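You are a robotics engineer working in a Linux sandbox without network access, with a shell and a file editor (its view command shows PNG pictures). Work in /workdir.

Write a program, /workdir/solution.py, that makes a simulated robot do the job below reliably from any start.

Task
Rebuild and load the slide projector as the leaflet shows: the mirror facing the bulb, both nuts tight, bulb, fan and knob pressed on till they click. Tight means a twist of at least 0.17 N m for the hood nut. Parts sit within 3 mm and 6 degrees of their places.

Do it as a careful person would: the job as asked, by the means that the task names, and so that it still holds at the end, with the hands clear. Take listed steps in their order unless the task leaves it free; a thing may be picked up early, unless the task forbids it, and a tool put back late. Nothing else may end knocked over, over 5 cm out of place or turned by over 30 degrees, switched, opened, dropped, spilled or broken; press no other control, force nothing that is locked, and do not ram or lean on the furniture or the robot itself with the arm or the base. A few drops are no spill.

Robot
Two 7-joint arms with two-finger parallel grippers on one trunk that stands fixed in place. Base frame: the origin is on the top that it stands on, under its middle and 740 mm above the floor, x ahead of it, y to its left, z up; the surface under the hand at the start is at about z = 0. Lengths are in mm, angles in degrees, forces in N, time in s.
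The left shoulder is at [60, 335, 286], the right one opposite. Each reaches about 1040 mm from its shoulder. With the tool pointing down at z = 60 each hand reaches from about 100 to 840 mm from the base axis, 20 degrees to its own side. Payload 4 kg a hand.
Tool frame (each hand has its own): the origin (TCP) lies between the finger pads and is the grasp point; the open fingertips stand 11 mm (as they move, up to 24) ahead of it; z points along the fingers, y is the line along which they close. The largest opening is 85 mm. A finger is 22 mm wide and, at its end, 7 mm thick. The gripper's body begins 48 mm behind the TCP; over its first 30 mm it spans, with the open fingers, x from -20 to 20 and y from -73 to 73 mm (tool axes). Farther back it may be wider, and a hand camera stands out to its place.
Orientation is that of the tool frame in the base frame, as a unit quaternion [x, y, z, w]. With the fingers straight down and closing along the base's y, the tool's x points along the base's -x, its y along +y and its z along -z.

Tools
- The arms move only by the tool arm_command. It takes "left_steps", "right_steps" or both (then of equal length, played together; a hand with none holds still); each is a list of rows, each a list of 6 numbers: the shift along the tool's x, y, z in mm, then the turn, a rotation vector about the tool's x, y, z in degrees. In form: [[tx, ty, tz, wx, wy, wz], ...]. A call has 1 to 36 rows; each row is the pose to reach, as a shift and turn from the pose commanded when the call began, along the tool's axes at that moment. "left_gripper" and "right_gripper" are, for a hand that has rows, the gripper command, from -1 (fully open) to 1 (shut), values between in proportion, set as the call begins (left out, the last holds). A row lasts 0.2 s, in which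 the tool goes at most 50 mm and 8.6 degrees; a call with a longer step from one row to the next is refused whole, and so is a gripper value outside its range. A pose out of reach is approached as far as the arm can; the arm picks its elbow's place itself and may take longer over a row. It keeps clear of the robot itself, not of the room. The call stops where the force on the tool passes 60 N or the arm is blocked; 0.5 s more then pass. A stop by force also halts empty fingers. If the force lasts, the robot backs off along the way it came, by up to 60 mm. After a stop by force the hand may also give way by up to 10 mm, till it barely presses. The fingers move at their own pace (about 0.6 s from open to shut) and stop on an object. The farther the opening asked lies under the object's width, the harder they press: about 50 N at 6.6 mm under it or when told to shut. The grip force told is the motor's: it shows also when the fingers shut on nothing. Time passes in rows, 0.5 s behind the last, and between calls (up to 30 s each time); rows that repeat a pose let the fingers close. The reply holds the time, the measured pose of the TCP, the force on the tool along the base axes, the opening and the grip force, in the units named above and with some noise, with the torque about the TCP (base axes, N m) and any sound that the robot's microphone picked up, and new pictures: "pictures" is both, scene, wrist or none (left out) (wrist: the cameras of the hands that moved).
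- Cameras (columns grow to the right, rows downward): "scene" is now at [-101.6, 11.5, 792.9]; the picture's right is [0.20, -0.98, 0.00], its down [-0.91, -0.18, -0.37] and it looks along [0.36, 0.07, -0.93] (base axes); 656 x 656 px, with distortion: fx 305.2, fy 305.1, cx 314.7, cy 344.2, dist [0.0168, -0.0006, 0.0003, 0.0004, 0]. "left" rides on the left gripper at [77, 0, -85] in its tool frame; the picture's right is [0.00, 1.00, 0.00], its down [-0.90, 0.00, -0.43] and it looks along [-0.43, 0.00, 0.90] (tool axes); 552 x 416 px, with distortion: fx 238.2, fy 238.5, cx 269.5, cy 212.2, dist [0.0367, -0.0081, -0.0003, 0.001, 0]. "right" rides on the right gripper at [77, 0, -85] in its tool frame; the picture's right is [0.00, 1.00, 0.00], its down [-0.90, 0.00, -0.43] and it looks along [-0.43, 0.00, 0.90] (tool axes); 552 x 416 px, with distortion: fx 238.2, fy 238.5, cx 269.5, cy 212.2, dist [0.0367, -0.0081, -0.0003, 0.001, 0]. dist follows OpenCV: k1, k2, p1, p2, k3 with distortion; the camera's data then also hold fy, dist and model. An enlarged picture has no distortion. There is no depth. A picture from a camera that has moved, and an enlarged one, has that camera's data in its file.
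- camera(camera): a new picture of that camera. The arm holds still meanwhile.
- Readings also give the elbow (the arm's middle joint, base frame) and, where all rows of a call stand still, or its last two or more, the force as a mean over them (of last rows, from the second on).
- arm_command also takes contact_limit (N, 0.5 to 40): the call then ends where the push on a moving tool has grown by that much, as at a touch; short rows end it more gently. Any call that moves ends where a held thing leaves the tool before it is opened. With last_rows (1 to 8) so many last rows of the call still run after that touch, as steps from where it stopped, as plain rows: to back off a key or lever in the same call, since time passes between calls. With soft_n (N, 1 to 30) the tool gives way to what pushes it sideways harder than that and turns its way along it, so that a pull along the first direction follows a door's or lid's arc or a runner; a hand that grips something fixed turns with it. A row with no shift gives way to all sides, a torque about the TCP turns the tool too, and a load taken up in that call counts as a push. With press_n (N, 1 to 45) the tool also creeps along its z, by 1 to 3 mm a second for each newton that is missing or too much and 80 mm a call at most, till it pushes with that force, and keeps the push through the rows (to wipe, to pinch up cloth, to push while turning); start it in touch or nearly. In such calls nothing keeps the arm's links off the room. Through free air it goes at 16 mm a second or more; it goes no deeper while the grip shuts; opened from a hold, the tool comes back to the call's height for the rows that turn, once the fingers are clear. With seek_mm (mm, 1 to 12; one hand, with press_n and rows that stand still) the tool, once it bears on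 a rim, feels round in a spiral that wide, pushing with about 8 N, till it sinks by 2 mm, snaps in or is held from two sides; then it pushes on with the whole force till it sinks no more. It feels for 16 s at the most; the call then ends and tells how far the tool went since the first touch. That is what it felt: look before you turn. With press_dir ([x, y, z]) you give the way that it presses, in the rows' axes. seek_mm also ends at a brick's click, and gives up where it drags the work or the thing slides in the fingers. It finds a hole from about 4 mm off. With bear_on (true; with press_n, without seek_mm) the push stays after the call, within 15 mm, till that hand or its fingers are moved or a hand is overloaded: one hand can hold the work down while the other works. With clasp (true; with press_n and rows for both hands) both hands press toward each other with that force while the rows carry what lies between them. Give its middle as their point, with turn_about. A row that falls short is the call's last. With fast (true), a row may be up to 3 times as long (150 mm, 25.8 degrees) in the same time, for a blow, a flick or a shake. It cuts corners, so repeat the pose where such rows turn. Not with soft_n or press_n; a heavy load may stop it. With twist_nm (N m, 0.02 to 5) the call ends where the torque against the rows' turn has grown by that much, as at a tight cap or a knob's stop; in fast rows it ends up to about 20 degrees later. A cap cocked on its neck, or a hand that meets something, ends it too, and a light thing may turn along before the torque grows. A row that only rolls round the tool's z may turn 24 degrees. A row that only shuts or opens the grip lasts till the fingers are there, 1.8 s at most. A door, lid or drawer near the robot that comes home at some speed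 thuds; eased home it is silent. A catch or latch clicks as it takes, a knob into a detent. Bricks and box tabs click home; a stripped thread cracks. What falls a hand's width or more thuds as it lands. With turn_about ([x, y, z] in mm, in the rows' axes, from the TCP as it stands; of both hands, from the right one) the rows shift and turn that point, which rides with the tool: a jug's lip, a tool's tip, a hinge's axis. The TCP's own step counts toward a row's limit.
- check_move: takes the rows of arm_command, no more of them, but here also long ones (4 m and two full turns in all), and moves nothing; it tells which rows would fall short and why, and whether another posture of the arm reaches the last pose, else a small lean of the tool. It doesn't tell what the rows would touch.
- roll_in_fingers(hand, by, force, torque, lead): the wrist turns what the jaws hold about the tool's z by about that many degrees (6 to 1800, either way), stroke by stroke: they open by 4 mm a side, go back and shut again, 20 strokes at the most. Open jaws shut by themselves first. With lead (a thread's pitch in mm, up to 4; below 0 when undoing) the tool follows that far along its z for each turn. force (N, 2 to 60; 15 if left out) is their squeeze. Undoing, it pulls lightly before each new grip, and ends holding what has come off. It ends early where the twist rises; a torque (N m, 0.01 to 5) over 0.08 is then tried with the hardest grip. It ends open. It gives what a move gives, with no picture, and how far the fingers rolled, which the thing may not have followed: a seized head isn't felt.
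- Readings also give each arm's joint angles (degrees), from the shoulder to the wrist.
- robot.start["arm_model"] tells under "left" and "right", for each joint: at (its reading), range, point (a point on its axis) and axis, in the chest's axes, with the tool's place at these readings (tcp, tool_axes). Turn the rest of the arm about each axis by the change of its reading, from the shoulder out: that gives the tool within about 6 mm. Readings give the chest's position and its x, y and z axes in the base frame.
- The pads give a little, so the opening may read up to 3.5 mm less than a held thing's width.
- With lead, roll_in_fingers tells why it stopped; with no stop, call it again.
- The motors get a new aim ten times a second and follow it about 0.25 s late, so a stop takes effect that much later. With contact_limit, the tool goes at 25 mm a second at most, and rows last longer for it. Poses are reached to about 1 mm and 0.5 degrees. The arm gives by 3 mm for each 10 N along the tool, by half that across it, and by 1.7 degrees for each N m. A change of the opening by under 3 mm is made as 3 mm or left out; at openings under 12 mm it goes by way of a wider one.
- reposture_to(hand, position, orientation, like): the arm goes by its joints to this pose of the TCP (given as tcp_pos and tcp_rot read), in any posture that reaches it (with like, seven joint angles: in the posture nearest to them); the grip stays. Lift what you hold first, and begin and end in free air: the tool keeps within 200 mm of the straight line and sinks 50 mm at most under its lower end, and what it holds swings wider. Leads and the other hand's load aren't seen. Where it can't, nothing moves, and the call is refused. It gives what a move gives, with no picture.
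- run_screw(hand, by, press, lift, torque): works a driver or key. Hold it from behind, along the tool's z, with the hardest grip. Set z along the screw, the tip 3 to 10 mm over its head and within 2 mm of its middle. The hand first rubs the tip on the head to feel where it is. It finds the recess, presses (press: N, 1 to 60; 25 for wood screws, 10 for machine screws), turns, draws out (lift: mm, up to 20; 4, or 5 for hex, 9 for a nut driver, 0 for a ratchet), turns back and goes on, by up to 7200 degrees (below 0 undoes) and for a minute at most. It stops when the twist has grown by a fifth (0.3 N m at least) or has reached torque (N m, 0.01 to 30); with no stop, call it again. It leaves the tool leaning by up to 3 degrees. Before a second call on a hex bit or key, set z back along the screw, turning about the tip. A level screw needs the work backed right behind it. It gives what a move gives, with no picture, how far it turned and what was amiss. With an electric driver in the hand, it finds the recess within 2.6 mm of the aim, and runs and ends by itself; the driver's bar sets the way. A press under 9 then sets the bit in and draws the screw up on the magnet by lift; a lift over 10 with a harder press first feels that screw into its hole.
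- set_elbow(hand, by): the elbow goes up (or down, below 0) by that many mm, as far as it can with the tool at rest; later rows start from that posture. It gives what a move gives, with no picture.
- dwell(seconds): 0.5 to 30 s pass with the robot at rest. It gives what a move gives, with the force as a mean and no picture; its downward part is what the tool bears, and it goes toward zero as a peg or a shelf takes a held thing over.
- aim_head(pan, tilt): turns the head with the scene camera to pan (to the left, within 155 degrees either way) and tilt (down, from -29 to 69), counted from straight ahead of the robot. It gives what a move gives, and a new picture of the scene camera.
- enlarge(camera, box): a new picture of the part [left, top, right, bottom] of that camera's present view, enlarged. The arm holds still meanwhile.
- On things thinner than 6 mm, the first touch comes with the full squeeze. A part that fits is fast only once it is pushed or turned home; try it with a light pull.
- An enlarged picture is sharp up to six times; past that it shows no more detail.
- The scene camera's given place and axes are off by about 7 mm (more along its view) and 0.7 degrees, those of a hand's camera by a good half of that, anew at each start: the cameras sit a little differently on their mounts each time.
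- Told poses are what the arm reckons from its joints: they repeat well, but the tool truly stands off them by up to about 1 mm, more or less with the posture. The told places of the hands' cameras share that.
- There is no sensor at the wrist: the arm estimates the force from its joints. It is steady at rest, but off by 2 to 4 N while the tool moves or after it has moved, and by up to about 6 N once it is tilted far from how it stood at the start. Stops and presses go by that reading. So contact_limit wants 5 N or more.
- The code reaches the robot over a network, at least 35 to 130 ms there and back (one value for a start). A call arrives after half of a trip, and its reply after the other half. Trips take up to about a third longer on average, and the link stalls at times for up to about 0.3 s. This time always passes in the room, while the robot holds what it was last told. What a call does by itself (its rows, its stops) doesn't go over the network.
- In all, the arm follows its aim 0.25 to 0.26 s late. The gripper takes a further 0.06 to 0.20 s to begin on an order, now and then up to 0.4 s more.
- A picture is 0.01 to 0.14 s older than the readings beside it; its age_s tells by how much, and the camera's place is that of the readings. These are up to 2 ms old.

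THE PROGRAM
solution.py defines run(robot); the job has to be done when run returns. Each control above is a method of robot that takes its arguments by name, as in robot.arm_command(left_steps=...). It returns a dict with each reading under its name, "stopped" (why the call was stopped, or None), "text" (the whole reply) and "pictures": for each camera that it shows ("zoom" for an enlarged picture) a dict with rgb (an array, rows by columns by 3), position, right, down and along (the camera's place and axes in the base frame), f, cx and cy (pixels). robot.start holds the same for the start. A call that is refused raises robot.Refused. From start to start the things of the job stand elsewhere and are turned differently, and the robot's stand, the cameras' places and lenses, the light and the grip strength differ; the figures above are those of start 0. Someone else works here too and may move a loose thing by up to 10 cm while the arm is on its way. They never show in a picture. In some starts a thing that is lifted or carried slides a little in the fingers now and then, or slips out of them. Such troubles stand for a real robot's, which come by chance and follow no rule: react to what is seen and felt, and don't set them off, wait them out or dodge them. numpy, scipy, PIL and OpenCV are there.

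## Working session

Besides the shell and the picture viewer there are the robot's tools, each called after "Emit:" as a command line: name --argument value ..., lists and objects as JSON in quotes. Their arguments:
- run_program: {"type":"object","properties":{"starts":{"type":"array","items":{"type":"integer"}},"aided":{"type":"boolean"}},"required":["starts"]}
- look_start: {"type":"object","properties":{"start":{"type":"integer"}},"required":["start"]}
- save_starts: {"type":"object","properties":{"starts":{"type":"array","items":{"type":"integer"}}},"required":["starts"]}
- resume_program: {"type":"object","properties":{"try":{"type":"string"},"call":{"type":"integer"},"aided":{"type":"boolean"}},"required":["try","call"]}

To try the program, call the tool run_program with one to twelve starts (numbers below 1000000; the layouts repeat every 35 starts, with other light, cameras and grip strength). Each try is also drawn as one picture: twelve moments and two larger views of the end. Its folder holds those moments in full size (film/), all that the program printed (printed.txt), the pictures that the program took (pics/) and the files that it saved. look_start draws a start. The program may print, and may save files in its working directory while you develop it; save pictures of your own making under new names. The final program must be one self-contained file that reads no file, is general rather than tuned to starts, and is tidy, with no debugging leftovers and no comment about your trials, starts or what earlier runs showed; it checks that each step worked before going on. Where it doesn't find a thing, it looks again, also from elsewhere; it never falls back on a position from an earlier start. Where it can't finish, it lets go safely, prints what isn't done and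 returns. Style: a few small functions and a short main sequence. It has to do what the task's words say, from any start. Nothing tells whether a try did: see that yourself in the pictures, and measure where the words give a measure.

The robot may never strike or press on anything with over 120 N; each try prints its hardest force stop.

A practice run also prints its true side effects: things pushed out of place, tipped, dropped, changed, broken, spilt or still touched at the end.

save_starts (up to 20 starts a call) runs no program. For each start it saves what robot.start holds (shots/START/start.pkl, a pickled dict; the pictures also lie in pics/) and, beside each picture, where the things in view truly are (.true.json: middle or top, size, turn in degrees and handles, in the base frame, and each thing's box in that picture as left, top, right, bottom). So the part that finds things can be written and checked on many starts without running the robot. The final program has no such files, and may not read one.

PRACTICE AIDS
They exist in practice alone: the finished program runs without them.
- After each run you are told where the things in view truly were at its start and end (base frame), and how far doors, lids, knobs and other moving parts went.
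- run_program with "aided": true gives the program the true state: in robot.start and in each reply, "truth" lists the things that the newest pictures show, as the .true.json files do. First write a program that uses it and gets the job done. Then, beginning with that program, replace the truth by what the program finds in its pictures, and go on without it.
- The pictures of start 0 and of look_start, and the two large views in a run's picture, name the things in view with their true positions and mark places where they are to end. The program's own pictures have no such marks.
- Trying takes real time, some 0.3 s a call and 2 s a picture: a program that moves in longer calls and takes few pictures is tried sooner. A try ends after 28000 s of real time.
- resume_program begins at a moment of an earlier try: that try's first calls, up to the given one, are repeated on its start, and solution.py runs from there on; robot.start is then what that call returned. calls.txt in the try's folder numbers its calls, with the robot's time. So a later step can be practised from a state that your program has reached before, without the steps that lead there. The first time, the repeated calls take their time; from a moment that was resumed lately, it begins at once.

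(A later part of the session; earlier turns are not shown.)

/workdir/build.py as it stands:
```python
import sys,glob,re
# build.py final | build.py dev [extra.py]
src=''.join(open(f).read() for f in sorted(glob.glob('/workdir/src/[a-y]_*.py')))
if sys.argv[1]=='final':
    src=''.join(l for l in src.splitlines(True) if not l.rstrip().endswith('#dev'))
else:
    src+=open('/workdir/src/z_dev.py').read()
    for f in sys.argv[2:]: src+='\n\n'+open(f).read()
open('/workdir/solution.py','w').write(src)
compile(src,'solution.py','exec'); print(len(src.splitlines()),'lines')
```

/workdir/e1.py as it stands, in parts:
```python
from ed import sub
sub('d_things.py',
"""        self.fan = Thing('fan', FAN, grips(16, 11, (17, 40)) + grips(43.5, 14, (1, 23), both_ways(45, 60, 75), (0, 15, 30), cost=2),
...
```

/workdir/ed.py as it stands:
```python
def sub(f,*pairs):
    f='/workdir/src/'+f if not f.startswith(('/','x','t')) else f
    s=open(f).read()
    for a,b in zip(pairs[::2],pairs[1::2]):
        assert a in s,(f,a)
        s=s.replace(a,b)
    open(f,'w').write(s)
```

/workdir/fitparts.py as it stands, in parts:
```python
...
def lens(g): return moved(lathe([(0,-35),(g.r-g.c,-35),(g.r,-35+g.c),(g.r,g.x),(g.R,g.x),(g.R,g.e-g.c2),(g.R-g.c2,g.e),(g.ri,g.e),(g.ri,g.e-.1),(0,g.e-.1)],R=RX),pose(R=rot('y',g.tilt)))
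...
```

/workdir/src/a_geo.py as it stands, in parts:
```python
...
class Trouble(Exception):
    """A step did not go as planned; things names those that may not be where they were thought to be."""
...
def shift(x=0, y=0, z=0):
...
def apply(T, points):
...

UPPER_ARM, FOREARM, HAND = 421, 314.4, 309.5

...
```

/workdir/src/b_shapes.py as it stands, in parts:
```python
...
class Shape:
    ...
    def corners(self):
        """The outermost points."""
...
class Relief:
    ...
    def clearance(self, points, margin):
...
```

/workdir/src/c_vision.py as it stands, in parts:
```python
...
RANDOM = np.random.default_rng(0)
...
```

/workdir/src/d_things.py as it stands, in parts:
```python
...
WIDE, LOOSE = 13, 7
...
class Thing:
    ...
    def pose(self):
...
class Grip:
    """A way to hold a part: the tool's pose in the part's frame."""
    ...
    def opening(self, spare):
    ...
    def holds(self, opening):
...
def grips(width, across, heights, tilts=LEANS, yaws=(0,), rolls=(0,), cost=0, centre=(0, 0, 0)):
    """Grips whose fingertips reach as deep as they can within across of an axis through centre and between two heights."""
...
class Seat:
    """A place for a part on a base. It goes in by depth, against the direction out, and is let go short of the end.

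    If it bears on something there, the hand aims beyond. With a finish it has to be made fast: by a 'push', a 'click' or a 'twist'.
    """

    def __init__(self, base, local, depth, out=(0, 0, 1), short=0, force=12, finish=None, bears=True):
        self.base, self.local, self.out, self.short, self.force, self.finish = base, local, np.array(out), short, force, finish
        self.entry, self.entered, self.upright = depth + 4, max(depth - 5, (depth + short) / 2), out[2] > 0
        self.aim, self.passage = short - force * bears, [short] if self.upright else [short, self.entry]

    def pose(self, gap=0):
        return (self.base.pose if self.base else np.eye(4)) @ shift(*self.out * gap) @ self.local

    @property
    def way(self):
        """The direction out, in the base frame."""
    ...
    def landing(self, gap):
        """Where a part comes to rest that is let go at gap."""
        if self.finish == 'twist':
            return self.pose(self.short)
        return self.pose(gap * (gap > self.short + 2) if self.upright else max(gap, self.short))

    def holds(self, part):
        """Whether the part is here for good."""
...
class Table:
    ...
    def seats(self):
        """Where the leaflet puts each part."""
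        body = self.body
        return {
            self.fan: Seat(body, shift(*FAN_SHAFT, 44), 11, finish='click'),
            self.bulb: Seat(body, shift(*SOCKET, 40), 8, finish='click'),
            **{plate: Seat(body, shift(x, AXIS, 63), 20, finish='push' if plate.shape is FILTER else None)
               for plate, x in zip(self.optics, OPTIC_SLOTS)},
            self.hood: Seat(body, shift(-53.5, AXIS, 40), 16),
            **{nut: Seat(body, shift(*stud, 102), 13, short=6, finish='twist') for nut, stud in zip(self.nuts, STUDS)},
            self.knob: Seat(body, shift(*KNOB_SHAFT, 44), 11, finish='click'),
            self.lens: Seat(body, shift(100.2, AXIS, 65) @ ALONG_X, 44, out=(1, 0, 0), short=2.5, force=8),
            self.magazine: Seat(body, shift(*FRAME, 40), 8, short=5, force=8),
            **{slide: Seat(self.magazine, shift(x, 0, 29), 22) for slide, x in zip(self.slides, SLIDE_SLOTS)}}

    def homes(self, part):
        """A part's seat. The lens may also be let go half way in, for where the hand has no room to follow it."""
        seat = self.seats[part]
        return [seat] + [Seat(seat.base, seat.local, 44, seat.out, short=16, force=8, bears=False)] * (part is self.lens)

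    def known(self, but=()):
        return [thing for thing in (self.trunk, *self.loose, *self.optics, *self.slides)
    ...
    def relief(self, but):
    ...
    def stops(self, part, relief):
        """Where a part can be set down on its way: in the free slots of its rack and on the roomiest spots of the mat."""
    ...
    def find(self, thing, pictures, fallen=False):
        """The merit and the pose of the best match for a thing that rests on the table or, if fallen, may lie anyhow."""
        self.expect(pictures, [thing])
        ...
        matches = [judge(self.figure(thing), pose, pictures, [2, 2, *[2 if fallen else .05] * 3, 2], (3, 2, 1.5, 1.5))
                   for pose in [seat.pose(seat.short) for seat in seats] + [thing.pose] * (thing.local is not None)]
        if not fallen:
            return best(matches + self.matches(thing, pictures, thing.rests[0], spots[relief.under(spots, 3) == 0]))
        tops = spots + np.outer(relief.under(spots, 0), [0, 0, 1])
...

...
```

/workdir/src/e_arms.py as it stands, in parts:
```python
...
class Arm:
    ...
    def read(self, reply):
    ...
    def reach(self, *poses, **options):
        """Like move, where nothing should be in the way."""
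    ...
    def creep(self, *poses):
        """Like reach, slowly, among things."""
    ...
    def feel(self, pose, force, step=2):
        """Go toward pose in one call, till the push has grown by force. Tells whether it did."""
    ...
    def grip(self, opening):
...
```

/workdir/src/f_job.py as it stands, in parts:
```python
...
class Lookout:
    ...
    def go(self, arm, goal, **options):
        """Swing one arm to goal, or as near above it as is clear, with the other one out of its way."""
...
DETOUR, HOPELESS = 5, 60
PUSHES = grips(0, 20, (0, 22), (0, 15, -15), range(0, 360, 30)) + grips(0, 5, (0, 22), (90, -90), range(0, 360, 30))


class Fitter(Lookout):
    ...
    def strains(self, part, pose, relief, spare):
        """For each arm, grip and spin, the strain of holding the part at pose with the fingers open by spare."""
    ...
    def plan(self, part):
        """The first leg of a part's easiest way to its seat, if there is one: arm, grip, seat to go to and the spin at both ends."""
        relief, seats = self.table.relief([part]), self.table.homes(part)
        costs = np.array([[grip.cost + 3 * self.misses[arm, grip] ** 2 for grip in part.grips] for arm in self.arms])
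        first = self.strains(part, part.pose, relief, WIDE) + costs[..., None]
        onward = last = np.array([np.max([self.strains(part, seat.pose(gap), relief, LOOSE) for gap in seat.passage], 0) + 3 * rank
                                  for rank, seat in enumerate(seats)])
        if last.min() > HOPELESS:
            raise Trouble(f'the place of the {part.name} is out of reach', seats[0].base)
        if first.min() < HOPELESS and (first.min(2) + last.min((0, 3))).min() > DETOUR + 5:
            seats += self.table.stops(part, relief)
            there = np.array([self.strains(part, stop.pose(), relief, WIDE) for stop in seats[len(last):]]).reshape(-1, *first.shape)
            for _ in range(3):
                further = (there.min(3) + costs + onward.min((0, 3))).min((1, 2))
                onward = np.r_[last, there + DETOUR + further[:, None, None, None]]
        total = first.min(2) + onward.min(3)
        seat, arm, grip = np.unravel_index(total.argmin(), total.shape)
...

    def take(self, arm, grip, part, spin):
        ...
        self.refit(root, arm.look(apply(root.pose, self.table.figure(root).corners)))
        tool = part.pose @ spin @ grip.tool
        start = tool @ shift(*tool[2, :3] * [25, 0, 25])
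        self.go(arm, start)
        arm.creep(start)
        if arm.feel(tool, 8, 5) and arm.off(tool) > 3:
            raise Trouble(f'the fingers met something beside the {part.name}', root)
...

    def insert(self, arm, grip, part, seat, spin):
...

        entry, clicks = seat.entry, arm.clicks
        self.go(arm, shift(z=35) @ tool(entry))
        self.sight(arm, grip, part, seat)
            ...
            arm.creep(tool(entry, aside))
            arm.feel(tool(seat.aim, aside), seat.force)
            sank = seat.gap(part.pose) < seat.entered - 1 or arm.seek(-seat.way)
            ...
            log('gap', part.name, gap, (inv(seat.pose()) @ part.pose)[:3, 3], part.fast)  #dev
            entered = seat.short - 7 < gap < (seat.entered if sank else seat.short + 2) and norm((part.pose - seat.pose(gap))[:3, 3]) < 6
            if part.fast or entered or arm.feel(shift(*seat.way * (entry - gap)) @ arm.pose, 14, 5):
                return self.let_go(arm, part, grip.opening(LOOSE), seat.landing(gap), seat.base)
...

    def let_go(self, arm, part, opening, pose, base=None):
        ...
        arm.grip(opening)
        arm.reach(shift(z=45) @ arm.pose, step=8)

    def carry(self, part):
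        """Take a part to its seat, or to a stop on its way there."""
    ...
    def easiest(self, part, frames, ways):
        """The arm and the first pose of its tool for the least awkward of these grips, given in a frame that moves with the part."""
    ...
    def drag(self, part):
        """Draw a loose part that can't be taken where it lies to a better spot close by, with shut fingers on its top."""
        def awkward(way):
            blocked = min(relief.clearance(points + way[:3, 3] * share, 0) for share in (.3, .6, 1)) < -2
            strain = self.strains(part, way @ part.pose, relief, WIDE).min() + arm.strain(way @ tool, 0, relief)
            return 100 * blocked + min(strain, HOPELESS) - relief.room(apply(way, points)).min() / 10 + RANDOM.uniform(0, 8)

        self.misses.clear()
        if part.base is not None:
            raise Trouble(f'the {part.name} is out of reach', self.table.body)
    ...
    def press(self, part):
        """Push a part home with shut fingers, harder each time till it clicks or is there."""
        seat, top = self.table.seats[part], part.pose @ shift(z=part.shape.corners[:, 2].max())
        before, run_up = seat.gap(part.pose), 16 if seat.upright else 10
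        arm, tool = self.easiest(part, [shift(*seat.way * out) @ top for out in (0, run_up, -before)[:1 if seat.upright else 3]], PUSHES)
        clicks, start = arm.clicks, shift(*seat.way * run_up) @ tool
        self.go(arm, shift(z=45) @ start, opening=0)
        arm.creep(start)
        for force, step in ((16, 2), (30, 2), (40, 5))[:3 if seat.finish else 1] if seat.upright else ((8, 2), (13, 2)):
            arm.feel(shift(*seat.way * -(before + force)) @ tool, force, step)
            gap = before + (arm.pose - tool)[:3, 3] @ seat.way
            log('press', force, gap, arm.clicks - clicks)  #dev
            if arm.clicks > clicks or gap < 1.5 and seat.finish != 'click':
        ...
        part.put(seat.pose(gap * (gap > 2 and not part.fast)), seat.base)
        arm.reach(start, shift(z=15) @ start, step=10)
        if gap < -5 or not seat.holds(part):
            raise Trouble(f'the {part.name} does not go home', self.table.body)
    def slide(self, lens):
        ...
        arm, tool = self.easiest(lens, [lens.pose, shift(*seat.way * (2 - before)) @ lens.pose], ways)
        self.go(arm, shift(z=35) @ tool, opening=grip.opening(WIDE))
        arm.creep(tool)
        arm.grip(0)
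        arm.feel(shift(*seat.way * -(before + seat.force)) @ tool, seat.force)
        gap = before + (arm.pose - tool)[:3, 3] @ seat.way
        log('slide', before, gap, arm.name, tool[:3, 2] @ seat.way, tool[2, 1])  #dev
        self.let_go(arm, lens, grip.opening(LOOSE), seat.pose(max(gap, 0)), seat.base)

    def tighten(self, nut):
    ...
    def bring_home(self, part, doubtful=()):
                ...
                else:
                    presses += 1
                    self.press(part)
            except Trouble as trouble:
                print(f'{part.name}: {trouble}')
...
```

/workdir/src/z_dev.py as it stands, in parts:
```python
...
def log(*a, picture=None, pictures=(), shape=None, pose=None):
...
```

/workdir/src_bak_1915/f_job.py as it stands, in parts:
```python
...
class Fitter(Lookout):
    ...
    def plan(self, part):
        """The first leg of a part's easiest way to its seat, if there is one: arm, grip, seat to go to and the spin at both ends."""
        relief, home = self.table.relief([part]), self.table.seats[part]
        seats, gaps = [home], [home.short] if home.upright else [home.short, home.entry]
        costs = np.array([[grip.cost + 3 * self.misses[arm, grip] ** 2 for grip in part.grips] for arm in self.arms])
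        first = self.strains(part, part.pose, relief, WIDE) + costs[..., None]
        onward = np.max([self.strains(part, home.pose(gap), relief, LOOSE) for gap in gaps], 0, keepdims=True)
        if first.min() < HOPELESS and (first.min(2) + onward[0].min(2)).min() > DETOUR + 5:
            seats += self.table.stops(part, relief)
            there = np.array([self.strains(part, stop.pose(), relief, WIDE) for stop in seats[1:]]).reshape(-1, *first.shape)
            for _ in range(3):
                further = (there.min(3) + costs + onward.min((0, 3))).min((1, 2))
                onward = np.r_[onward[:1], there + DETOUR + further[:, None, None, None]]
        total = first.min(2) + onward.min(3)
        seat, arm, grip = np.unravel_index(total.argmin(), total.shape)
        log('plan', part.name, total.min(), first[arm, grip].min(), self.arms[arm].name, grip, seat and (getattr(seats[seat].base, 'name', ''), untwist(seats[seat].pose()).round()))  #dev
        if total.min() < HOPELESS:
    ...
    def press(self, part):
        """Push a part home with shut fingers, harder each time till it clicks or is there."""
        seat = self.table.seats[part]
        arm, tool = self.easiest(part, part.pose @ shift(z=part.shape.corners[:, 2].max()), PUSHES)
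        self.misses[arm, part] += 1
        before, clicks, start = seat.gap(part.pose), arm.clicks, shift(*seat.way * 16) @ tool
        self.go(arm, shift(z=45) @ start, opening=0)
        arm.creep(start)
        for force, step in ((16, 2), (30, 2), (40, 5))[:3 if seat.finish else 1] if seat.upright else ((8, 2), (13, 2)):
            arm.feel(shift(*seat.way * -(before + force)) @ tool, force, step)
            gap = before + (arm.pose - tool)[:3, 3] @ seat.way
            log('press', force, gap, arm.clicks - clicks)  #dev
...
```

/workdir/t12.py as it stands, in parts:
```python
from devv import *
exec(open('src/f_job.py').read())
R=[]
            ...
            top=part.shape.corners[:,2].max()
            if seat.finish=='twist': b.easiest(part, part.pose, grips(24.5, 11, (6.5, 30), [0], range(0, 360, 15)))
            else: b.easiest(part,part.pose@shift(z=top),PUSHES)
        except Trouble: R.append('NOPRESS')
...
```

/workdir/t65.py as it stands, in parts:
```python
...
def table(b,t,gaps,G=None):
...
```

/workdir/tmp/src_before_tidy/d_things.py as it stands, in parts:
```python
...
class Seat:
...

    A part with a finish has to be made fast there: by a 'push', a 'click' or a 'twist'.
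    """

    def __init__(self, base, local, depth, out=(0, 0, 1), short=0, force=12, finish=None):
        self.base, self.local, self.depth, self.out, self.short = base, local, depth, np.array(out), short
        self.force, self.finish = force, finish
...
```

```bash
cd /workdir; python3 - <<'EOF'
from ed import sub
sub('d_things.py', '''    def homes(self, part):
        """A part's seat. The lens may also be let go half way in, for where the hand has no room to follow it."""
        seat = self.seats[part]
        return [seat] + [Seat(seat.base, seat.local, 44, seat.out, short=16, force=8, bears=False)] * (part is self.lens)

''', '', '''    If it bears on something there, the hand aims beyond. With a finish it has to be made fast: by a 'push', a 'click' or a 'twist'.
    """

    def __init__(self, base, local, depth, out=(0, 0, 1), short=0, force=12, finish=None, bears=True):
''', '''    A part with a finish has to be made fast there: by a 'push', a 'click' or a 'twist'.
    """

    def __init__(self, base, local, depth, out=(0, 0, 1), short=0, force=12, finish=None):
''', '''        self.aim, self.passage = short - force * bears, [short] if self.upright else [short, self.entry]
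''', '', '''out=(1, 0, 0), short=2.5, force=8),''', '''out=(1, 0, 0), short=16, force=8),''',
'''        return self.pose(gap * (gap > self.short + 2) if self.upright else max(gap, self.short))
''', '''        return self.pose(gap * (gap > self.short + 2 or not self.upright))
''', '''                   for pose in [seat.pose(seat.short) for seat in seats] + [thing.pose] * (thing.local is not None)]
''', '''                   for pose in [seat.pose(gap) for seat in seats for gap in {0, seat.short}] + [thing.pose] * (thing.local is not None)]
''')
sub('a_geo.py', '''UPPER_ARM, FOREARM''', '''def above(tool, height):
    """The tool raised by about height, in the plane of its pads."""
    return tool @ shift(*tool[2, :3] * [height, 0, height])


UPPER_ARM, FOREARM''')
sub('f_job.py', '''        relief, seats = self.table.relief([part]), self.table.homes(part)
''', '''        relief, home = self.table.relief([part]), self.table.seats[part]
        seats, gaps = [home], [home.short] if home.upright else [home.short, home.entry]
''', '''        onward = last = np.array([np.max([self.strains(part, seat.pose(gap), relief, LOOSE) for gap in seat.passage], 0) + 3 * rank
                                  for rank, seat in enumerate(seats)])
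        if last.min() > HOPELESS:
            raise Trouble(f'the place of the {part.name} is out of reach', seats[0].base)
        if first.min() < HOPELESS and (first.min(2) + last.min((0, 3))).min() > DETOUR + 5:
            seats += self.table.stops(part, relief)
            there = np.array([self.strains(part, stop.pose(), relief, WIDE) for stop in seats[len(last):]]).reshape(-1, *first.shape)
            for _ in range(3):
                further = (there.min(3) + costs + onward.min((0, 3))).min((1, 2))
                onward = np.r_[last, there + DETOUR + further[:, None, None, None]]
''', '''        onward = np.max([self.strains(part, home.pose(gap), relief, LOOSE) for gap in gaps], 0, keepdims=True)
        if onward.min() > HOPELESS:
            raise Trouble(f'the place of the {part.name} is out of reach', home.base)
        if first.min() < HOPELESS and (first.min(2) + onward[0].min(2)).min() > DETOUR + 5:
            seats += self.table.stops(part, relief)
            there = np.array([self.strains(part, stop.pose(), relief, WIDE) for stop in seats[1:]]).reshape(-1, *first.shape)
            for _ in range(3):
                further = (there.min(3) + costs + onward.min((0, 3))).min((1, 2))
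                onward = np.r_[onward[:1], there + DETOUR + further[:, None, None, None]]
''', "arm.feel(tool(seat.aim, aside), seat.force)", "arm.feel(tool(seat.short - seat.force * seat.upright, aside), seat.force)",
'''PUSHES = grips(0, 20, (0, 22), (0, 15, -15), range(0, 360, 30)) + grips(0, 5, (0, 22), (90, -90), range(0, 360, 30))
''', '''PUSHES = grips(0, 20, (0, 22), (0, 15, -15), range(0, 360, 30))
''', '''        tool = part.pose @ spin @ grip.tool
        start = tool @ shift(*tool[2, :3] * [25, 0, 25])
        self.go(arm, start)
        arm.creep(start)
''', '''        tool = part.pose @ spin @ grip.tool
        self.go(arm, above(tool, 25))
        arm.creep(above(tool, 25))
''', '''        arm.reach(shift(z=45) @ arm.pose, step=8)

    def carry''', '''        arm.reach(above(arm.pose, 45), step=8)

    def carry''',
'''        def awkward(way):
            blocked = min(relief.clearance(points + way[:3, 3] * share, 0) for share in (.3, .6, 1)) < -2
            strain = self.strains(part, way @ part.pose, relief, WIDE).min() + arm.strain(way @ tool, 0, relief)
            return 100 * blocked + min(strain, HOPELESS) - relief.room(apply(way, points)).min() / 10 + RANDOM.uniform(0, 8)
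''', '''        def awkward(way):
            blocked = min(relief.clearance(points + way[:3, 3] * share, 0) for share in (.3, .6, 1)) < -2
            strain = self.strains(part, way @ part.pose, relief, WIDE).min() + arm.strain(way @ tool, 0, relief)
            there = apply(way, points)[:, :2]
            room = min(relief.room(there).min(), 60, np.min([there - self.table.low, self.table.high - there]) - 50)
            return 100 * blocked + min(strain, HOPELESS) - min(room / 10, 2 * room) + RANDOM.uniform(0, 8)
''',
'''        seat, top = self.table.seats[part], part.pose @ shift(z=part.shape.corners[:, 2].max())
        before, run_up = seat.gap(part.pose), 16 if seat.upright else 10
        arm, tool = self.easiest(part, [shift(*seat.way * out) @ top for out in (0, run_up, -before)[:1 if seat.upright else 3]], PUSHES)
        clicks, start = arm.clicks, shift(*seat.way * run_up) @ tool
        self.go(arm, shift(z=45) @ start, opening=0)
        arm.creep(start)
        for force, step in ((16, 2), (30, 2), (40, 5))[:3 if seat.finish else 1] if seat.upright else ((8, 2), (13, 2)):
            arm.feel(shift(*seat.way * -(before + force)) @ tool, force, step)
            gap = before + (arm.pose - tool)[:3, 3] @ seat.way
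''', '''        seat = self.table.seats[part]
        arm, tool = self.easiest(part, [part.pose @ shift(z=part.shape.corners[:, 2].max())], PUSHES)
        before, clicks = seat.gap(part.pose), arm.clicks
        self.go(arm, shift(z=60) @ tool, opening=0)
        arm.creep(shift(z=16) @ tool)
        for force, step in ((16, 2), (30, 2), (40, 5))[:3 if seat.finish else 1]:
            arm.feel(shift(z=-before - force) @ tool, force, step)
            gap = before + (arm.pose - tool)[2, 3]
''', '''        arm.reach(start, shift(z=15) @ start, step=10)
''', '''        arm.reach(shift(z=30) @ tool, step=10)
''', '''        self.go(arm, shift(z=35) @ tool, opening=grip.opening(WIDE))
        arm.creep(tool)
        arm.grip(0)
        arm.feel(shift(*seat.way * -(before + seat.force)) @ tool, seat.force)
        gap = before + (arm.pose - tool)[:3, 3] @ seat.way
        log('slide', before, gap, arm.name, tool[:3, 2] @ seat.way, tool[2, 1])  #dev
        self.let_go(arm, lens, grip.opening(LOOSE), seat.pose(max(gap, 0)), seat.base)
''', '''        self.go(arm, above(tool, 40), opening=grip.opening(WIDE))
        arm.creep(above(tool, 40), tool)
        arm.grip(0)
        if not grip.holds(arm.opening):
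            raise Trouble('the lens is not in the fingers', seat.base)
        arm.feel(shift(*seat.way * -(before + 10)) @ tool, 10)
        gap = before + (arm.pose - tool)[:3, 3] @ seat.way
        log('slide', before, gap, arm.name, tool[:3, 2] @ seat.way, tool[2, 1])  #dev
        self.let_go(arm, lens, grip.opening(LOOSE), seat.pose(max(gap, 0)), seat.base)
''', '''                    presses += 1
                    self.press(part)
''', '''                    presses += 1
                    (self.press if seat.upright else self.slide)(part)
''')
EOF
grep -n "PUSHES" src/*.py; diff <(sed 's/ *#dev//' src_bak_1915/f_job.py) <(sed 's/ *#dev//' src/f_job.py)
```

```text
src/f_job.py:206:PUSHES = grips(0, 20, (0, 22), (0, 15, -15), range(0, 360, 30))
src/f_job.py:347:        arm, tool = self.easiest(part, [part.pose @ shift(z=part.shape.corners[:, 2].max())], PUSHES)
206c206
< PUSHES = grips(0, 20, (0, 22), (0, 15, -15), range(0, 360, 30)) + grips(0, 5, (0, 22), (90, -90), range(0, 360, 30))
---
> PUSHES = grips(0, 20, (0, 22), (0, 15, -15), range(0, 360, 30))
227a228,229
>         if onward.min() > HOPELESS:
>             raise Trouble(f'the place of the {part.name} is out of reach', home.base)
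247,249c249,250
<         start = tool @ shift(*tool[2, :3] * [25, 0, 25])
<         self.go(arm, start)
<         arm.creep(start)
---
>         self.go(arm, above(tool, 25))
>         arm.creep(above(tool, 25))
279c280
<             arm.feel(tool(seat.short - seat.force, aside), seat.force)
---
>             arm.feel(tool(seat.short - seat.force * seat.upright, aside), seat.force)
291c292
<         arm.reach(shift(z=45) @ arm.pose, step=8)
---
>         arm.reach(above(arm.pose, 45), step=8)
308,309c309,310
<     def easiest(self, part, frame, ways):
<         """The arm and the pose of its tool for the least awkward of these grips, which are given in a frame on the part."""
---
>     def easiest(self, part, frames, ways):
>         """The arm and the first pose of its tool for the least awkward of these grips, given in a frame that moves with the part."""
312,313c313,314
<         options = [(arm.strain(frame @ grip.tool, grip.opening(WIDE), relief) + costs[arm], arm, frame @ grip.tool)
<                    for arm in self.arms for grip in ways]
---
>         options = [(max(arm.strain(frame @ grip.tool, grip.opening(WIDE), relief) for frame in frames) + costs[arm],
>                     arm, frames[0] @ grip.tool) for arm in self.arms for grip in ways]
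316a318
>         self.misses[arm, part] += 1
324c326,328
<             return 100 * blocked + min(strain, HOPELESS) - relief.room(apply(way, points)).min() / 10 + RANDOM.uniform(0, 8)
---
>             there = apply(way, points)[:, :2]
>             room = min(relief.room(there).min(), 60, np.min([there - self.table.low, self.table.high - there]) - 50)
>             return 100 * blocked + min(strain, HOPELESS) - min(room / 10, 2 * room) + RANDOM.uniform(0, 8)
331c335
<         arm, tool = self.easiest(part, at(top), grips(0, 5, (0, 22), LEANS, range(0, 360, 30)))
---
>         arm, tool = self.easiest(part, [at(top)], grips(0, 5, (0, 22), LEANS, range(0, 360, 30)))
343,350c347,353
<         arm, tool = self.easiest(part, part.pose @ shift(z=part.shape.corners[:, 2].max()), PUSHES)
<         self.misses[arm, part] += 1
<         before, clicks, start = seat.gap(part.pose), arm.clicks, shift(*seat.way * 16) @ tool
<         self.go(arm, shift(z=45) @ start, opening=0)
<         arm.creep(start)
<         for force, step in ((16, 2), (30, 2), (40, 5))[:3 if seat.finish else 1] if seat.upright else ((8, 2), (13, 2)):
<             arm.feel(shift(*seat.way * -(before + force)) @ tool, force, step)
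<             gap = before + (arm.pose - tool)[:3, 3] @ seat.way
---
>         arm, tool = self.easiest(part, [part.pose @ shift(z=part.shape.corners[:, 2].max())], PUSHES)
>         before, clicks = seat.gap(part.pose), arm.clicks
>         self.go(arm, shift(z=60) @ tool, opening=0)
>         arm.creep(shift(z=16) @ tool)
>         for force, step in ((16, 2), (30, 2), (40, 5))[:3 if seat.finish else 1]:
>             arm.feel(shift(z=-before - force) @ tool, force, step)
>             gap = before + (arm.pose - tool)[2, 3]
356c359
<         arm.reach(start, shift(z=15) @ start, step=10)
---
>         arm.reach(shift(z=30) @ tool, step=10)
359a363,377
>     def slide(self, lens):
>         """Take the lens by its ring where it sticks out of its tube, and slide it on till it bears."""
>         seat, grip = self.table.seats[lens], lens.grips[0]
>         before, ways = seat.gap(lens.pose), [Grip(spin @ way.tool, way.width, 0) for way in lens.grips for spin in lens.spins]
>         arm, tool = self.easiest(lens, [lens.pose, shift(*seat.way * (2 - before)) @ lens.pose], ways)
>         self.go(arm, above(tool, 40), opening=grip.opening(WIDE))
>         arm.creep(above(tool, 40), tool)
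>         arm.grip(0)
>         if not grip.holds(arm.opening):
>             raise Trouble('the lens is not in the fingers', seat.base)
>         arm.feel(shift(*seat.way * -(before + 10)) @ tool, 10)
>         gap = before + (arm.pose - tool)[:3, 3] @ seat.way
>         log('slide', before, gap, arm.name, tool[:3, 2] @ seat.way, tool[2, 1])
>         self.let_go(arm, lens, grip.opening(LOOSE), seat.pose(max(gap, 0)), seat.base)
> 
363c381
<         arm, tool = self.easiest(nut, seat.pose(), grips(24.5, 11, (6.5, 30), [0], range(0, 360, 15)))
---
>         arm, tool = self.easiest(nut, [seat.pose()], grips(24.5, 11, (6.5, 30), [0], range(0, 360, 15)))
417c435
<                     self.press(part)
---
>                     (self.press if seat.upright else self.slide)(part)
```

```bash
cd /workdir; python3 - <<'EOF'
from ed import sub
sub('d_things.py', """by a 'push', a 'click' or a 'twist'.""", """by a 'push', a 'click', a 'twist' or a 'slide'.""",
 "out=(1, 0, 0), short=16, force=8),", "out=(1, 0, 0), short=16, force=8, finish='slide'),")
sub('f_job.py', '''        before, ways = seat.gap(lens.pose), [Grip(spin @ way.tool, way.width, 0) for way in lens.grips for spin in lens.spins]
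        arm, tool = self.easiest(lens, [lens.pose, shift(*seat.way * (2 - before)) @ lens.pose], ways)
''', '''        before, ways = seat.gap(lens.pose), [Grip(spin @ way.tool, way.width, 0) for way in lens.grips for spin in lens.spins]
        arm, tool = self.easiest(lens, [lens.pose @ shift(z=z) for z in (4, 4 - before)], ways)
''', '''        arm.feel(shift(*seat.way * -(before + 10)) @ tool, 10)
        gap = before + (arm.pose - tool)[:3, 3] @ seat.way
''', '''        bears = arm.feel(shift(*seat.way * -(before + 15)) @ tool, 10)
        gap = before + (arm.pose - tool)[:3, 3] @ seat.way
        lens.fast = bool(bears) and gap < 2
''', '''            entered = seat.short - 7 < gap < (seat.entered if sank else seat.short + 2) and norm((part.pose - seat.pose(gap))[:3, 3]) < 6
''', '''            entered = end - 7 < gap < (seat.entered if sank else end + 2) and norm((part.pose - seat.pose(gap))[:3, 3]) < 6
''', '''        entry, clicks = seat.entry, arm.clicks
''', '''        entry, end, clicks = seat.entry, seat.short * seat.upright, arm.clicks
''', '''                    (self.press if seat.upright else self.slide)(part)
''', '''                    (self.slide if seat.finish == 'slide' else self.press)(part)
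''')
EOF
python3 - <<'EOF'
import re
s=open('/workdir/t12.py').read()
s=s.replace("b.easiest(part, part.pose, grips","b.easiest(part, [part.pose], grips").replace("            else: b.easiest(part,part.pose@shift(z=top),PUSHES)","""            elif seat.finish=='slide':
                arm,tool=b.easiest(part,[part.pose@shift(z=z) for z in (20,4)],[Grip(spin @ way.tool, way.width, 0) for way in part.grips for spin in part.spins]); R.append(f'SLIDE{arm.name[0]}{tool[2,2]:.2f}')
            else: b.easiest(part,[part.pose@shift(z=top)],PUSHES)""")
open('/workdir/t12.py','w').write(s)
EOF
(OMP_NUM_THREADS=1 python3 t12.py $(seq 0 14) > tmp/t12c.txt 2>&1 &  OMP_NUM_THREADS=1 python3 t12.py $(seq 15 29) > tmp/t12d.txt 2>&1; wait); cat tmp/t12[cd].txt | grep -o "^[0-9]* \|lens:[^ ]*\|SLIDE[^ ]*\|NOPRESS" | tr '\n' ' '
```

```text
0  lens:3.7l5 SLIDEr-1.00 1  lens:0.8r13 SLIDEl-1.00 2  lens:0.9r13 SLIDEl-1.00 3  lens:2.3r4 SLIDEr-1.00 4  lens:2.0r4 SLIDEl-1.00 5  lens:5.3r14 SLIDEl-1.00 6  lens:2.0r14 SLIDEl-1.00 7  lens:0.5l4 SLIDEr-1.00 8  lens:0.7r13 SLIDEl-1.00 9  lens:2.0r14 SLIDEl-1.00 10  lens:0.6r13 SLIDEl-1.00 11  lens:0.8r4 SLIDEl-1.00 12  lens:0.6r13 SLIDEr-1.00 13  lens:2.1r13 SLIDEr-1.00 14  lens:1.0r4 SLIDEl-1.00 15  lens:5.7r4 SLIDEl-1.00 16  lens:3.2l5 SLIDEr-1.00 17  lens:0.5r13 SLIDEr-1.00 18  lens:0.6r4 SLIDEr-1.00 19  lens:1.4r13 SLIDEl-1.00 20  lens:0.3r4 SLIDEr-1.00 21  lens:5.1r13 SLIDEr-1.00 22  lens:0.4r13 SLIDEr-1.00 23  lens:1.5l4 SLIDEl-1.00 24  lens:10.1r2* lens:2.9l13 SLIDEl-1.00 25  lens:1.9r13 SLIDEl-1.00 26  lens:3.0r14 SLIDEl-1.00 27  lens:3.7r13 SLIDEl-1.00 28  lens:5.1r15 SLIDEl-1.00 29  lens:2.6r13 SLIDEr-1.00 
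```

```bash
cd /workdir; python3 build.py dev x1.py
```

```text
1729 lines
```

Emit:
run_program --starts '[98,145,156,129,154,130]' --aided true

```text
start 98: the program ran to its end; ended at 1811 s after 567 calls; force stops 0; side effects: none; picture: runs/045_start98/film.png
truly, at the start (base frame, mm): projector body middle [245.0, 81.0, 58.0], turned 166.0 degrees; red-framed mirror middle [307.0, 408.0, 29.0], turned -91.0 degrees; condenser lens middle [308.0, 480.0, 29.0], turned -91.0 degrees; green heat filter middle [307.0, 444.0, 29.0], turned -91.0 degrees; condenser lens middle [306.0, 372.0, 29.0], turned -91.0 degrees; lamp hood middle [511.0, 422.0, 40.0], turned 79.0 degrees; projection lens middle [593.0, -249.0, 23.0], turned 82.0 degrees; slide magazine middle [60.0, -178.0, 13.0], turned 60.0 degrees; white photo slide middle [283.0, -280.0, 31.0], turned -110.0 degrees; blue photo slide middle [316.0, -190.0, 31.0], turned -110.0 degrees; yellow photo slide middle [261.0, -340.0, 31.0], turned -110.0 degrees; green photo slide middle [305.0, -220.0, 31.0], turned -110.0 degrees; red photo slide middle [272.0, -310.0, 31.0], turned -110.0 degrees; orange photo slide middle [294.0, -250.0, 31.0], turned -110.0 degrees; projector bulb middle [238.0, 259.0, 9.0], turned 75.0 degrees; orange fan middle [145.0, 267.0, 16.0], turned -109.0 degrees
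truly, at the end (base frame, mm): projector body middle [245.0, 81.0, 58.0], turned 166.0 degrees; condenser lens middle [208.0, 48.0, 63.0], turned 166.0 degrees; lamp hood middle [285.0, 30.0, 80.0], turned 165.0 degrees; projection lens middle [137.0, 67.0, 64.0], turned 165.0 degrees; slide magazine middle [292.0, 127.0, 53.0], turned 166.0 degrees; white photo slide middle [336.0, 116.0, 69.0], turned 166.0 degrees; blue photo slide middle [318.0, 121.0, 69.0], turned 166.0 degrees; yellow photo slide middle [300.0, 125.0, 69.0], turned -14.0 degrees; green photo slide middle [283.0, 129.0, 69.0], turned 166.0 degrees; red photo slide middle [265.0, 134.0, 69.0], turned -14.0 degrees; orange photo slide middle [248.0, 139.0, 69.0], turned -14.0 degrees; focus knob middle [161.0, 158.0, 53.0], turned 169.0 degrees; hood nut middle [356.0, -24.0, 109.0], turned -141.0 degrees; hood nut middle [228.0, 82.0, 109.0], turned 96.0 degrees; lens rack middle [306.0, 426.0, 10.0], turned -91.0 degrees
rear condenser: the left arm did not get there: it fell short
magazine: it slipped out of the fingers

start 145: the program ran to its end; ended at 1735 s after 523 calls; force stops 0; side effects: none; picture: runs/045_start145/film.png
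truly, at the start (base frame, mm): projector body middle [248.0, 57.0, 58.0], turned 176.0 degrees; red-framed mirror middle [248.0, 377.0, 29.0], turned -112.0 degrees; condenser lens middle [275.0, 444.0, 29.0], turned -112.0 degrees; green heat filter middle [261.0, 410.0, 29.0], turned -112.0 degrees; condenser lens middle [235.0, 344.0, 29.0], turned -112.0 degrees; lamp hood middle [594.0, 387.0, 40.0], turned 36.0 degrees; projection lens middle [409.0, -401.0, 23.0], turned -73.0 degrees; slide magazine middle [273.0, -150.0, 13.0], turned -115.0 degrees; white photo slide middle [154.0, -222.0, 31.0], turned -83.0 degrees; blue photo slide middle [143.0, -127.0, 31.0], turned -83.0 degrees; yellow photo slide middle [162.0, -286.0, 31.0], turned -83.0 degrees; green photo slide middle [147.0, -159.0, 31.0], turned -83.0 degrees; red photo slide middle [158.0, -254.0, 31.0], turned -83.0 degrees; orange photo slide middle [151.0, -190.0, 31.0], turned -83.0 degrees; projector bulb middle [310.0, 209.0, 9.0], turned -72.0 degrees; orange fan middle [109.0, 244.0, 16.0], turned 54.0 degrees
truly, at the end (base frame, mm): projector body middle [248.0, 57.0, 58.0], turned 176.0 degrees; condenser lens middle [217.0, 20.0, 63.0], turned 176.0 degrees; green heat filter middle [241.0, 18.0, 63.0], turned 176.0 degrees; lamp hood middle [297.0, 15.0, 80.0], turned 176.0 degrees; projection lens middle [144.0, 25.0, 64.0], turned 176.0 degrees; slide magazine middle [288.0, 111.0, 53.0], turned -4.0 degrees; white photo slide middle [333.0, 108.0, 69.0], turned 176.0 degrees; blue photo slide middle [315.0, 109.0, 69.0], turned -4.0 degrees; yellow photo slide middle [297.0, 110.0, 69.0], turned 176.0 degrees; green photo slide middle [279.0, 111.0, 69.0], turned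 -4.0 degrees; red photo slide middle [261.0, 113.0, 69.0], turned 176.0 degrees; orange photo slide middle [243.0, 113.0, 69.0], turned -4.0 degrees; projector bulb middle [293.0, 14.0, 63.0], turned 52.0 degrees; focus knob middle [152.0, 120.0, 53.0], turned -177.0 degrees; hood nut middle [232.0, 56.0, 109.0], turned 8.0 degrees; hood nut middle [376.0, -26.0, 109.0], turned -50.0 degrees
rear nut: it slipped out of the fingers

start 156: the program ran to its end; ended at 1795 s after 603 calls; force stops 0; side effects: none; picture: runs/045_start156/film.png
truly, at the start (base frame, mm): projector body middle [284.0, -52.0, 58.0], turned -1.0 degrees; red-framed mirror middle [186.0, 314.0, 29.0], turned -125.0 degrees; condenser lens middle [227.0, 373.0, 29.0], turned -125.0 degrees; green heat filter middle [206.0, 343.0, 29.0], turned -125.0 degrees; condenser lens middle [165.0, 284.0, 29.0], turned -125.0 degrees; lamp hood middle [131.0, 161.0, 40.0], turned -3.0 degrees; projection lens middle [317.0, -241.0, 23.0], turned 13.0 degrees; slide magazine middle [239.0, -481.0, 13.0], turned 99.0 degrees; white photo slide middle [168.0, -295.0, 31.0], turned -82.0 degrees; blue photo slide middle [155.0, -200.0, 31.0], turned -82.0 degrees; yellow photo slide middle [177.0, -358.0, 31.0], turned -82.0 degrees; green photo slide middle [160.0, -231.0, 31.0], turned -82.0 degrees; red photo slide middle [173.0, -326.0, 31.0], turned -82.0 degrees; orange photo slide middle [164.0, -263.0, 31.0], turned -82.0 degrees; projector bulb middle [388.0, 177.0, 9.0], turned 94.0 degrees; orange fan middle [343.0, 95.0, 16.0], turned -160.0 degrees
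truly, at the end (base frame, mm): projector body middle [284.0, -52.0, 58.0], turned -1.0 degrees; lamp hood middle [233.0, -11.0, 80.0], turned -1.0 degrees; projection lens middle [386.0, -14.0, 64.0], turned -1.0 degrees; slide magazine middle [249.0, -107.0, 53.0], turned 179.0 degrees; white photo slide middle [204.0, -107.0, 69.0], turned -1.0 degrees; blue photo slide middle [222.0, -107.0, 69.0], turned 179.0 degrees; yellow photo slide middle [240.0, -106.0, 69.0], turned 0.0 degrees; green photo slide middle [258.0, -107.0, 69.0], turned -1.0 degrees; red photo slide middle [276.0, -107.0, 69.0], turned -1.0 degrees; orange photo slide middle [294.0, -107.0, 69.0], turned 179.0 degrees; projector bulb middle [237.0, -11.0, 63.0], turned 85.0 degrees; orange fan middle [170.0, -10.0, 60.0], turned -136.0 degrees; focus knob middle [383.0, -109.0, 53.0], turned 46.0 degrees; hood nut middle [151.0, 24.0, 109.0], turned -114.0 degrees; hood nut middle [300.0, -49.0, 109.0], turned 119.0 degrees
rear nut: it slipped out of the fingers
lens: it slipped out of the fingers

start 129: the program ran to its end; ended at 1713 s after 537 calls; force stops 0; side effects: none; picture: runs/045_start129/film.png
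truly, at the start (base frame, mm): projector body middle [293.0, -179.0, 58.0], turned 172.0 degrees; red-framed mirror middle [264.0, 41.0, 29.0], turned -90.0 degrees; condenser lens middle [263.0, 113.0, 29.0], turned -90.0 degrees; green heat filter middle [264.0, 77.0, 29.0], turned -90.0 degrees; condenser lens middle [264.0, 5.0, 29.0], turned -90.0 degrees; lamp hood middle [527.0, 69.0, 40.0], turned -127.0 degrees; projection lens middle [49.0, -470.0, 23.0], turned -79.0 degrees; slide magazine middle [428.0, -576.0, 13.0], turned -84.0 degrees; white photo slide middle [331.0, -462.0, 31.0], turned -91.0 degrees; blue photo slide middle [334.0, -366.0, 31.0], turned -91.0 degrees; yellow photo slide middle [330.0, -526.0, 31.0], turned -91.0 degrees; green photo slide middle [333.0, -398.0, 31.0], turned -91.0 degrees; red photo slide middle [331.0, -494.0, 31.0], turned -91.0 degrees; orange photo slide middle [332.0, -430.0, 31.0], turned -91.0 degrees; projector bulb middle [109.0, 27.0, 9.0], turned -13.0 degrees; orange fan middle [356.0, 86.0, 16.0], turned -118.0 degrees
truly, at the end (base frame, mm): projector body middle [293.0, -179.0, 58.0], turned 172.0 degrees; red-framed mirror middle [363.0, -230.0, 63.0], turned 172.0 degrees; condenser lens middle [260.0, -215.0, 63.0], turned 172.0 degrees; green heat filter middle [283.0, -218.0, 63.0], turned 172.0 degrees; condenser lens middle [307.0, -221.0, 63.0], turned 172.0 degrees; lamp hood middle [339.0, -226.0, 80.0], turned 172.0 degrees; projection lens middle [187.0, -205.0, 64.0], turned 172.0 degrees; slide magazine middle [337.0, -128.0, 53.0], turned -8.0 degrees; white photo slide middle [381.0, -135.0, 69.0], turned -8.0 degrees; blue photo slide middle [364.0, -132.0, 69.0], turned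 -8.0 degrees; yellow photo slide middle [346.0, -129.0, 69.0], turned -8.0 degrees; green photo slide middle [328.0, -127.0, 69.0], turned -8.0 degrees; red photo slide middle [310.0, -125.0, 69.0], turned -8.0 degrees; orange photo slide middle [292.0, -122.0, 69.0], turned -8.0 degrees; orange fan middle [401.0, -235.0, 60.0], turned -142.0 degrees; focus knob middle [202.0, -111.0, 53.0], turned 151.0 degrees
bulb: the bulb is not in the fingers

start 154: the program ran to its end; ended at 1671 s after 525 calls; force stops 0; side effects: none; picture: runs/045_start154/film.png
truly, at the start (base frame, mm): projector body middle [239.0, 107.0, 58.0], turned -5.0 degrees; red-framed mirror middle [183.0, 336.0, 29.0], turned -88.0 degrees; condenser lens middle [180.0, 408.0, 29.0], turned -88.0 degrees; green heat filter middle [182.0, 372.0, 29.0], turned -88.0 degrees; condenser lens middle [184.0, 301.0, 29.0], turned -88.0 degrees; lamp hood middle [494.0, 456.0, 40.0], turned 39.0 degrees; projection lens middle [417.0, -383.0, 23.0], turned 5.0 degrees; slide magazine middle [378.0, -282.0, 13.0], turned 155.0 degrees; white photo slide middle [256.0, -173.0, 31.0], turned -85.0 degrees; blue photo slide middle [248.0, -77.0, 31.0], turned -85.0 degrees; yellow photo slide middle [261.0, -236.0, 31.0], turned -85.0 degrees; green photo slide middle [251.0, -109.0, 31.0], turned -85.0 degrees; red photo slide middle [259.0, -204.0, 31.0], turned -85.0 degrees; orange photo slide middle [253.0, -141.0, 31.0], turned -85.0 degrees; orange fan middle [25.0, 431.0, 16.0], turned 98.0 degrees; focus knob middle [163.0, -48.0, 9.0], turned -153.0 degrees
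truly, at the end (base frame, mm): projector body middle [239.0, 107.0, 58.0], turned -5.0 degrees; green heat filter middle [247.0, 147.0, 63.0], turned 174.0 degrees; condenser lens middle [271.0, 144.0, 63.0], turned 174.0 degrees; lamp hood middle [192.0, 153.0, 80.0], turned -5.0 degrees; projection lens middle [344.0, 138.0, 64.0], turned -5.0 degrees; slide magazine middle [200.0, 55.0, 53.0], turned 175.0 degrees; white photo slide middle [155.0, 59.0, 69.0], turned -5.0 degrees; blue photo slide middle [174.0, 57.0, 69.0], turned -5.0 degrees; yellow photo slide middle [191.0, 55.0, 69.0], turned -5.0 degrees; green photo slide middle [209.0, 54.0, 69.0], turned -5.0 degrees; red photo slide middle [227.0, 53.0, 69.0], turned -5.0 degrees; orange photo slide middle [245.0, 50.0, 69.0], turned -5.0 degrees; focus knob middle [334.0, 43.0, 53.0], turned -132.0 degrees; hood nut middle [113.0, 194.0, 109.0], turned 78.0 degrees; hood nut middle [256.0, 109.0, 109.0], turned 173.0 degrees
heat filter: it slipped out of the fingers

start 130: the program ran to its end; ended at 1832 s after 608 calls; force stops 0; side effects: none; picture: runs/045_start130/film.png
truly, at the start (base frame, mm): projector body middle [273.0, -55.0, 58.0], turned -34.0 degrees; red-framed mirror middle [148.0, 252.0, 29.0], turned -88.0 degrees; condenser lens middle [146.0, 324.0, 29.0], turned -88.0 degrees; green heat filter middle [147.0, 288.0, 29.0], turned -88.0 degrees; condenser lens middle [149.0, 216.0, 29.0], turned -88.0 degrees; lamp hood middle [496.0, 311.0, 40.0], turned -75.0 degrees; projection lens middle [430.0, -318.0, 23.0], turned 176.0 degrees; slide magazine middle [548.0, -390.0, 13.0], turned -121.0 degrees; white photo slide middle [282.0,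 -364.0, 31.0], turned -102.0 degrees; blue photo slide middle [302.0, -270.0, 31.0], turned -102.0 degrees; yellow photo slide middle [269.0, -427.0, 31.0], turned -102.0 degrees; green photo slide middle [295.0, -301.0, 31.0], turned -102.0 degrees; red photo slide middle [275.0, -395.0, 31.0], turned -102.0 degrees; orange photo slide middle [289.0, -333.0, 31.0], turned -102.0 degrees; projector bulb middle [317.0, 249.0, 9.0], turned 9.0 degrees; orange fan middle [232.0, 388.0, 16.0], turned -137.0 degrees
truly, at the end (base frame, mm): projector body middle [273.0, -55.0, 58.0], turned -33.0 degrees; lamp hood middle [252.0, 7.0, 80.0], turned -33.0 degrees; projection lens middle [379.0, -77.0, 64.0], turned -33.0 degrees; slide magazine middle [214.0, -82.0, 53.0], turned -33.0 degrees; white photo slide middle [176.0, -58.0, 69.0], turned -33.0 degrees; blue photo slide middle [191.0, -68.0, 69.0], turned -33.0 degrees; yellow photo slide middle [207.0, -77.0, 69.0], turned -33.0 degrees; green photo slide middle [221.0, -88.0, 69.0], turned -34.0 degrees; red photo slide middle [236.0, -98.0, 69.0], turned -33.0 degrees; orange photo slide middle [252.0, -107.0, 69.0], turned -33.0 degrees; projector bulb middle [255.0, 5.0, 63.0], turned 37.0 degrees; focus knob middle [326.0, -156.0, 53.0], turned 43.0 degrees; hood nut middle [288.0, -61.0, 109.0], turned -112.0 degrees; hood nut middle [202.0, 81.0, 109.0], turned -155.0 degrees
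heat filter: it slipped out of the fingers
front nut: the front nut is not in the fingers
magazine: it slipped out of the fingers
```

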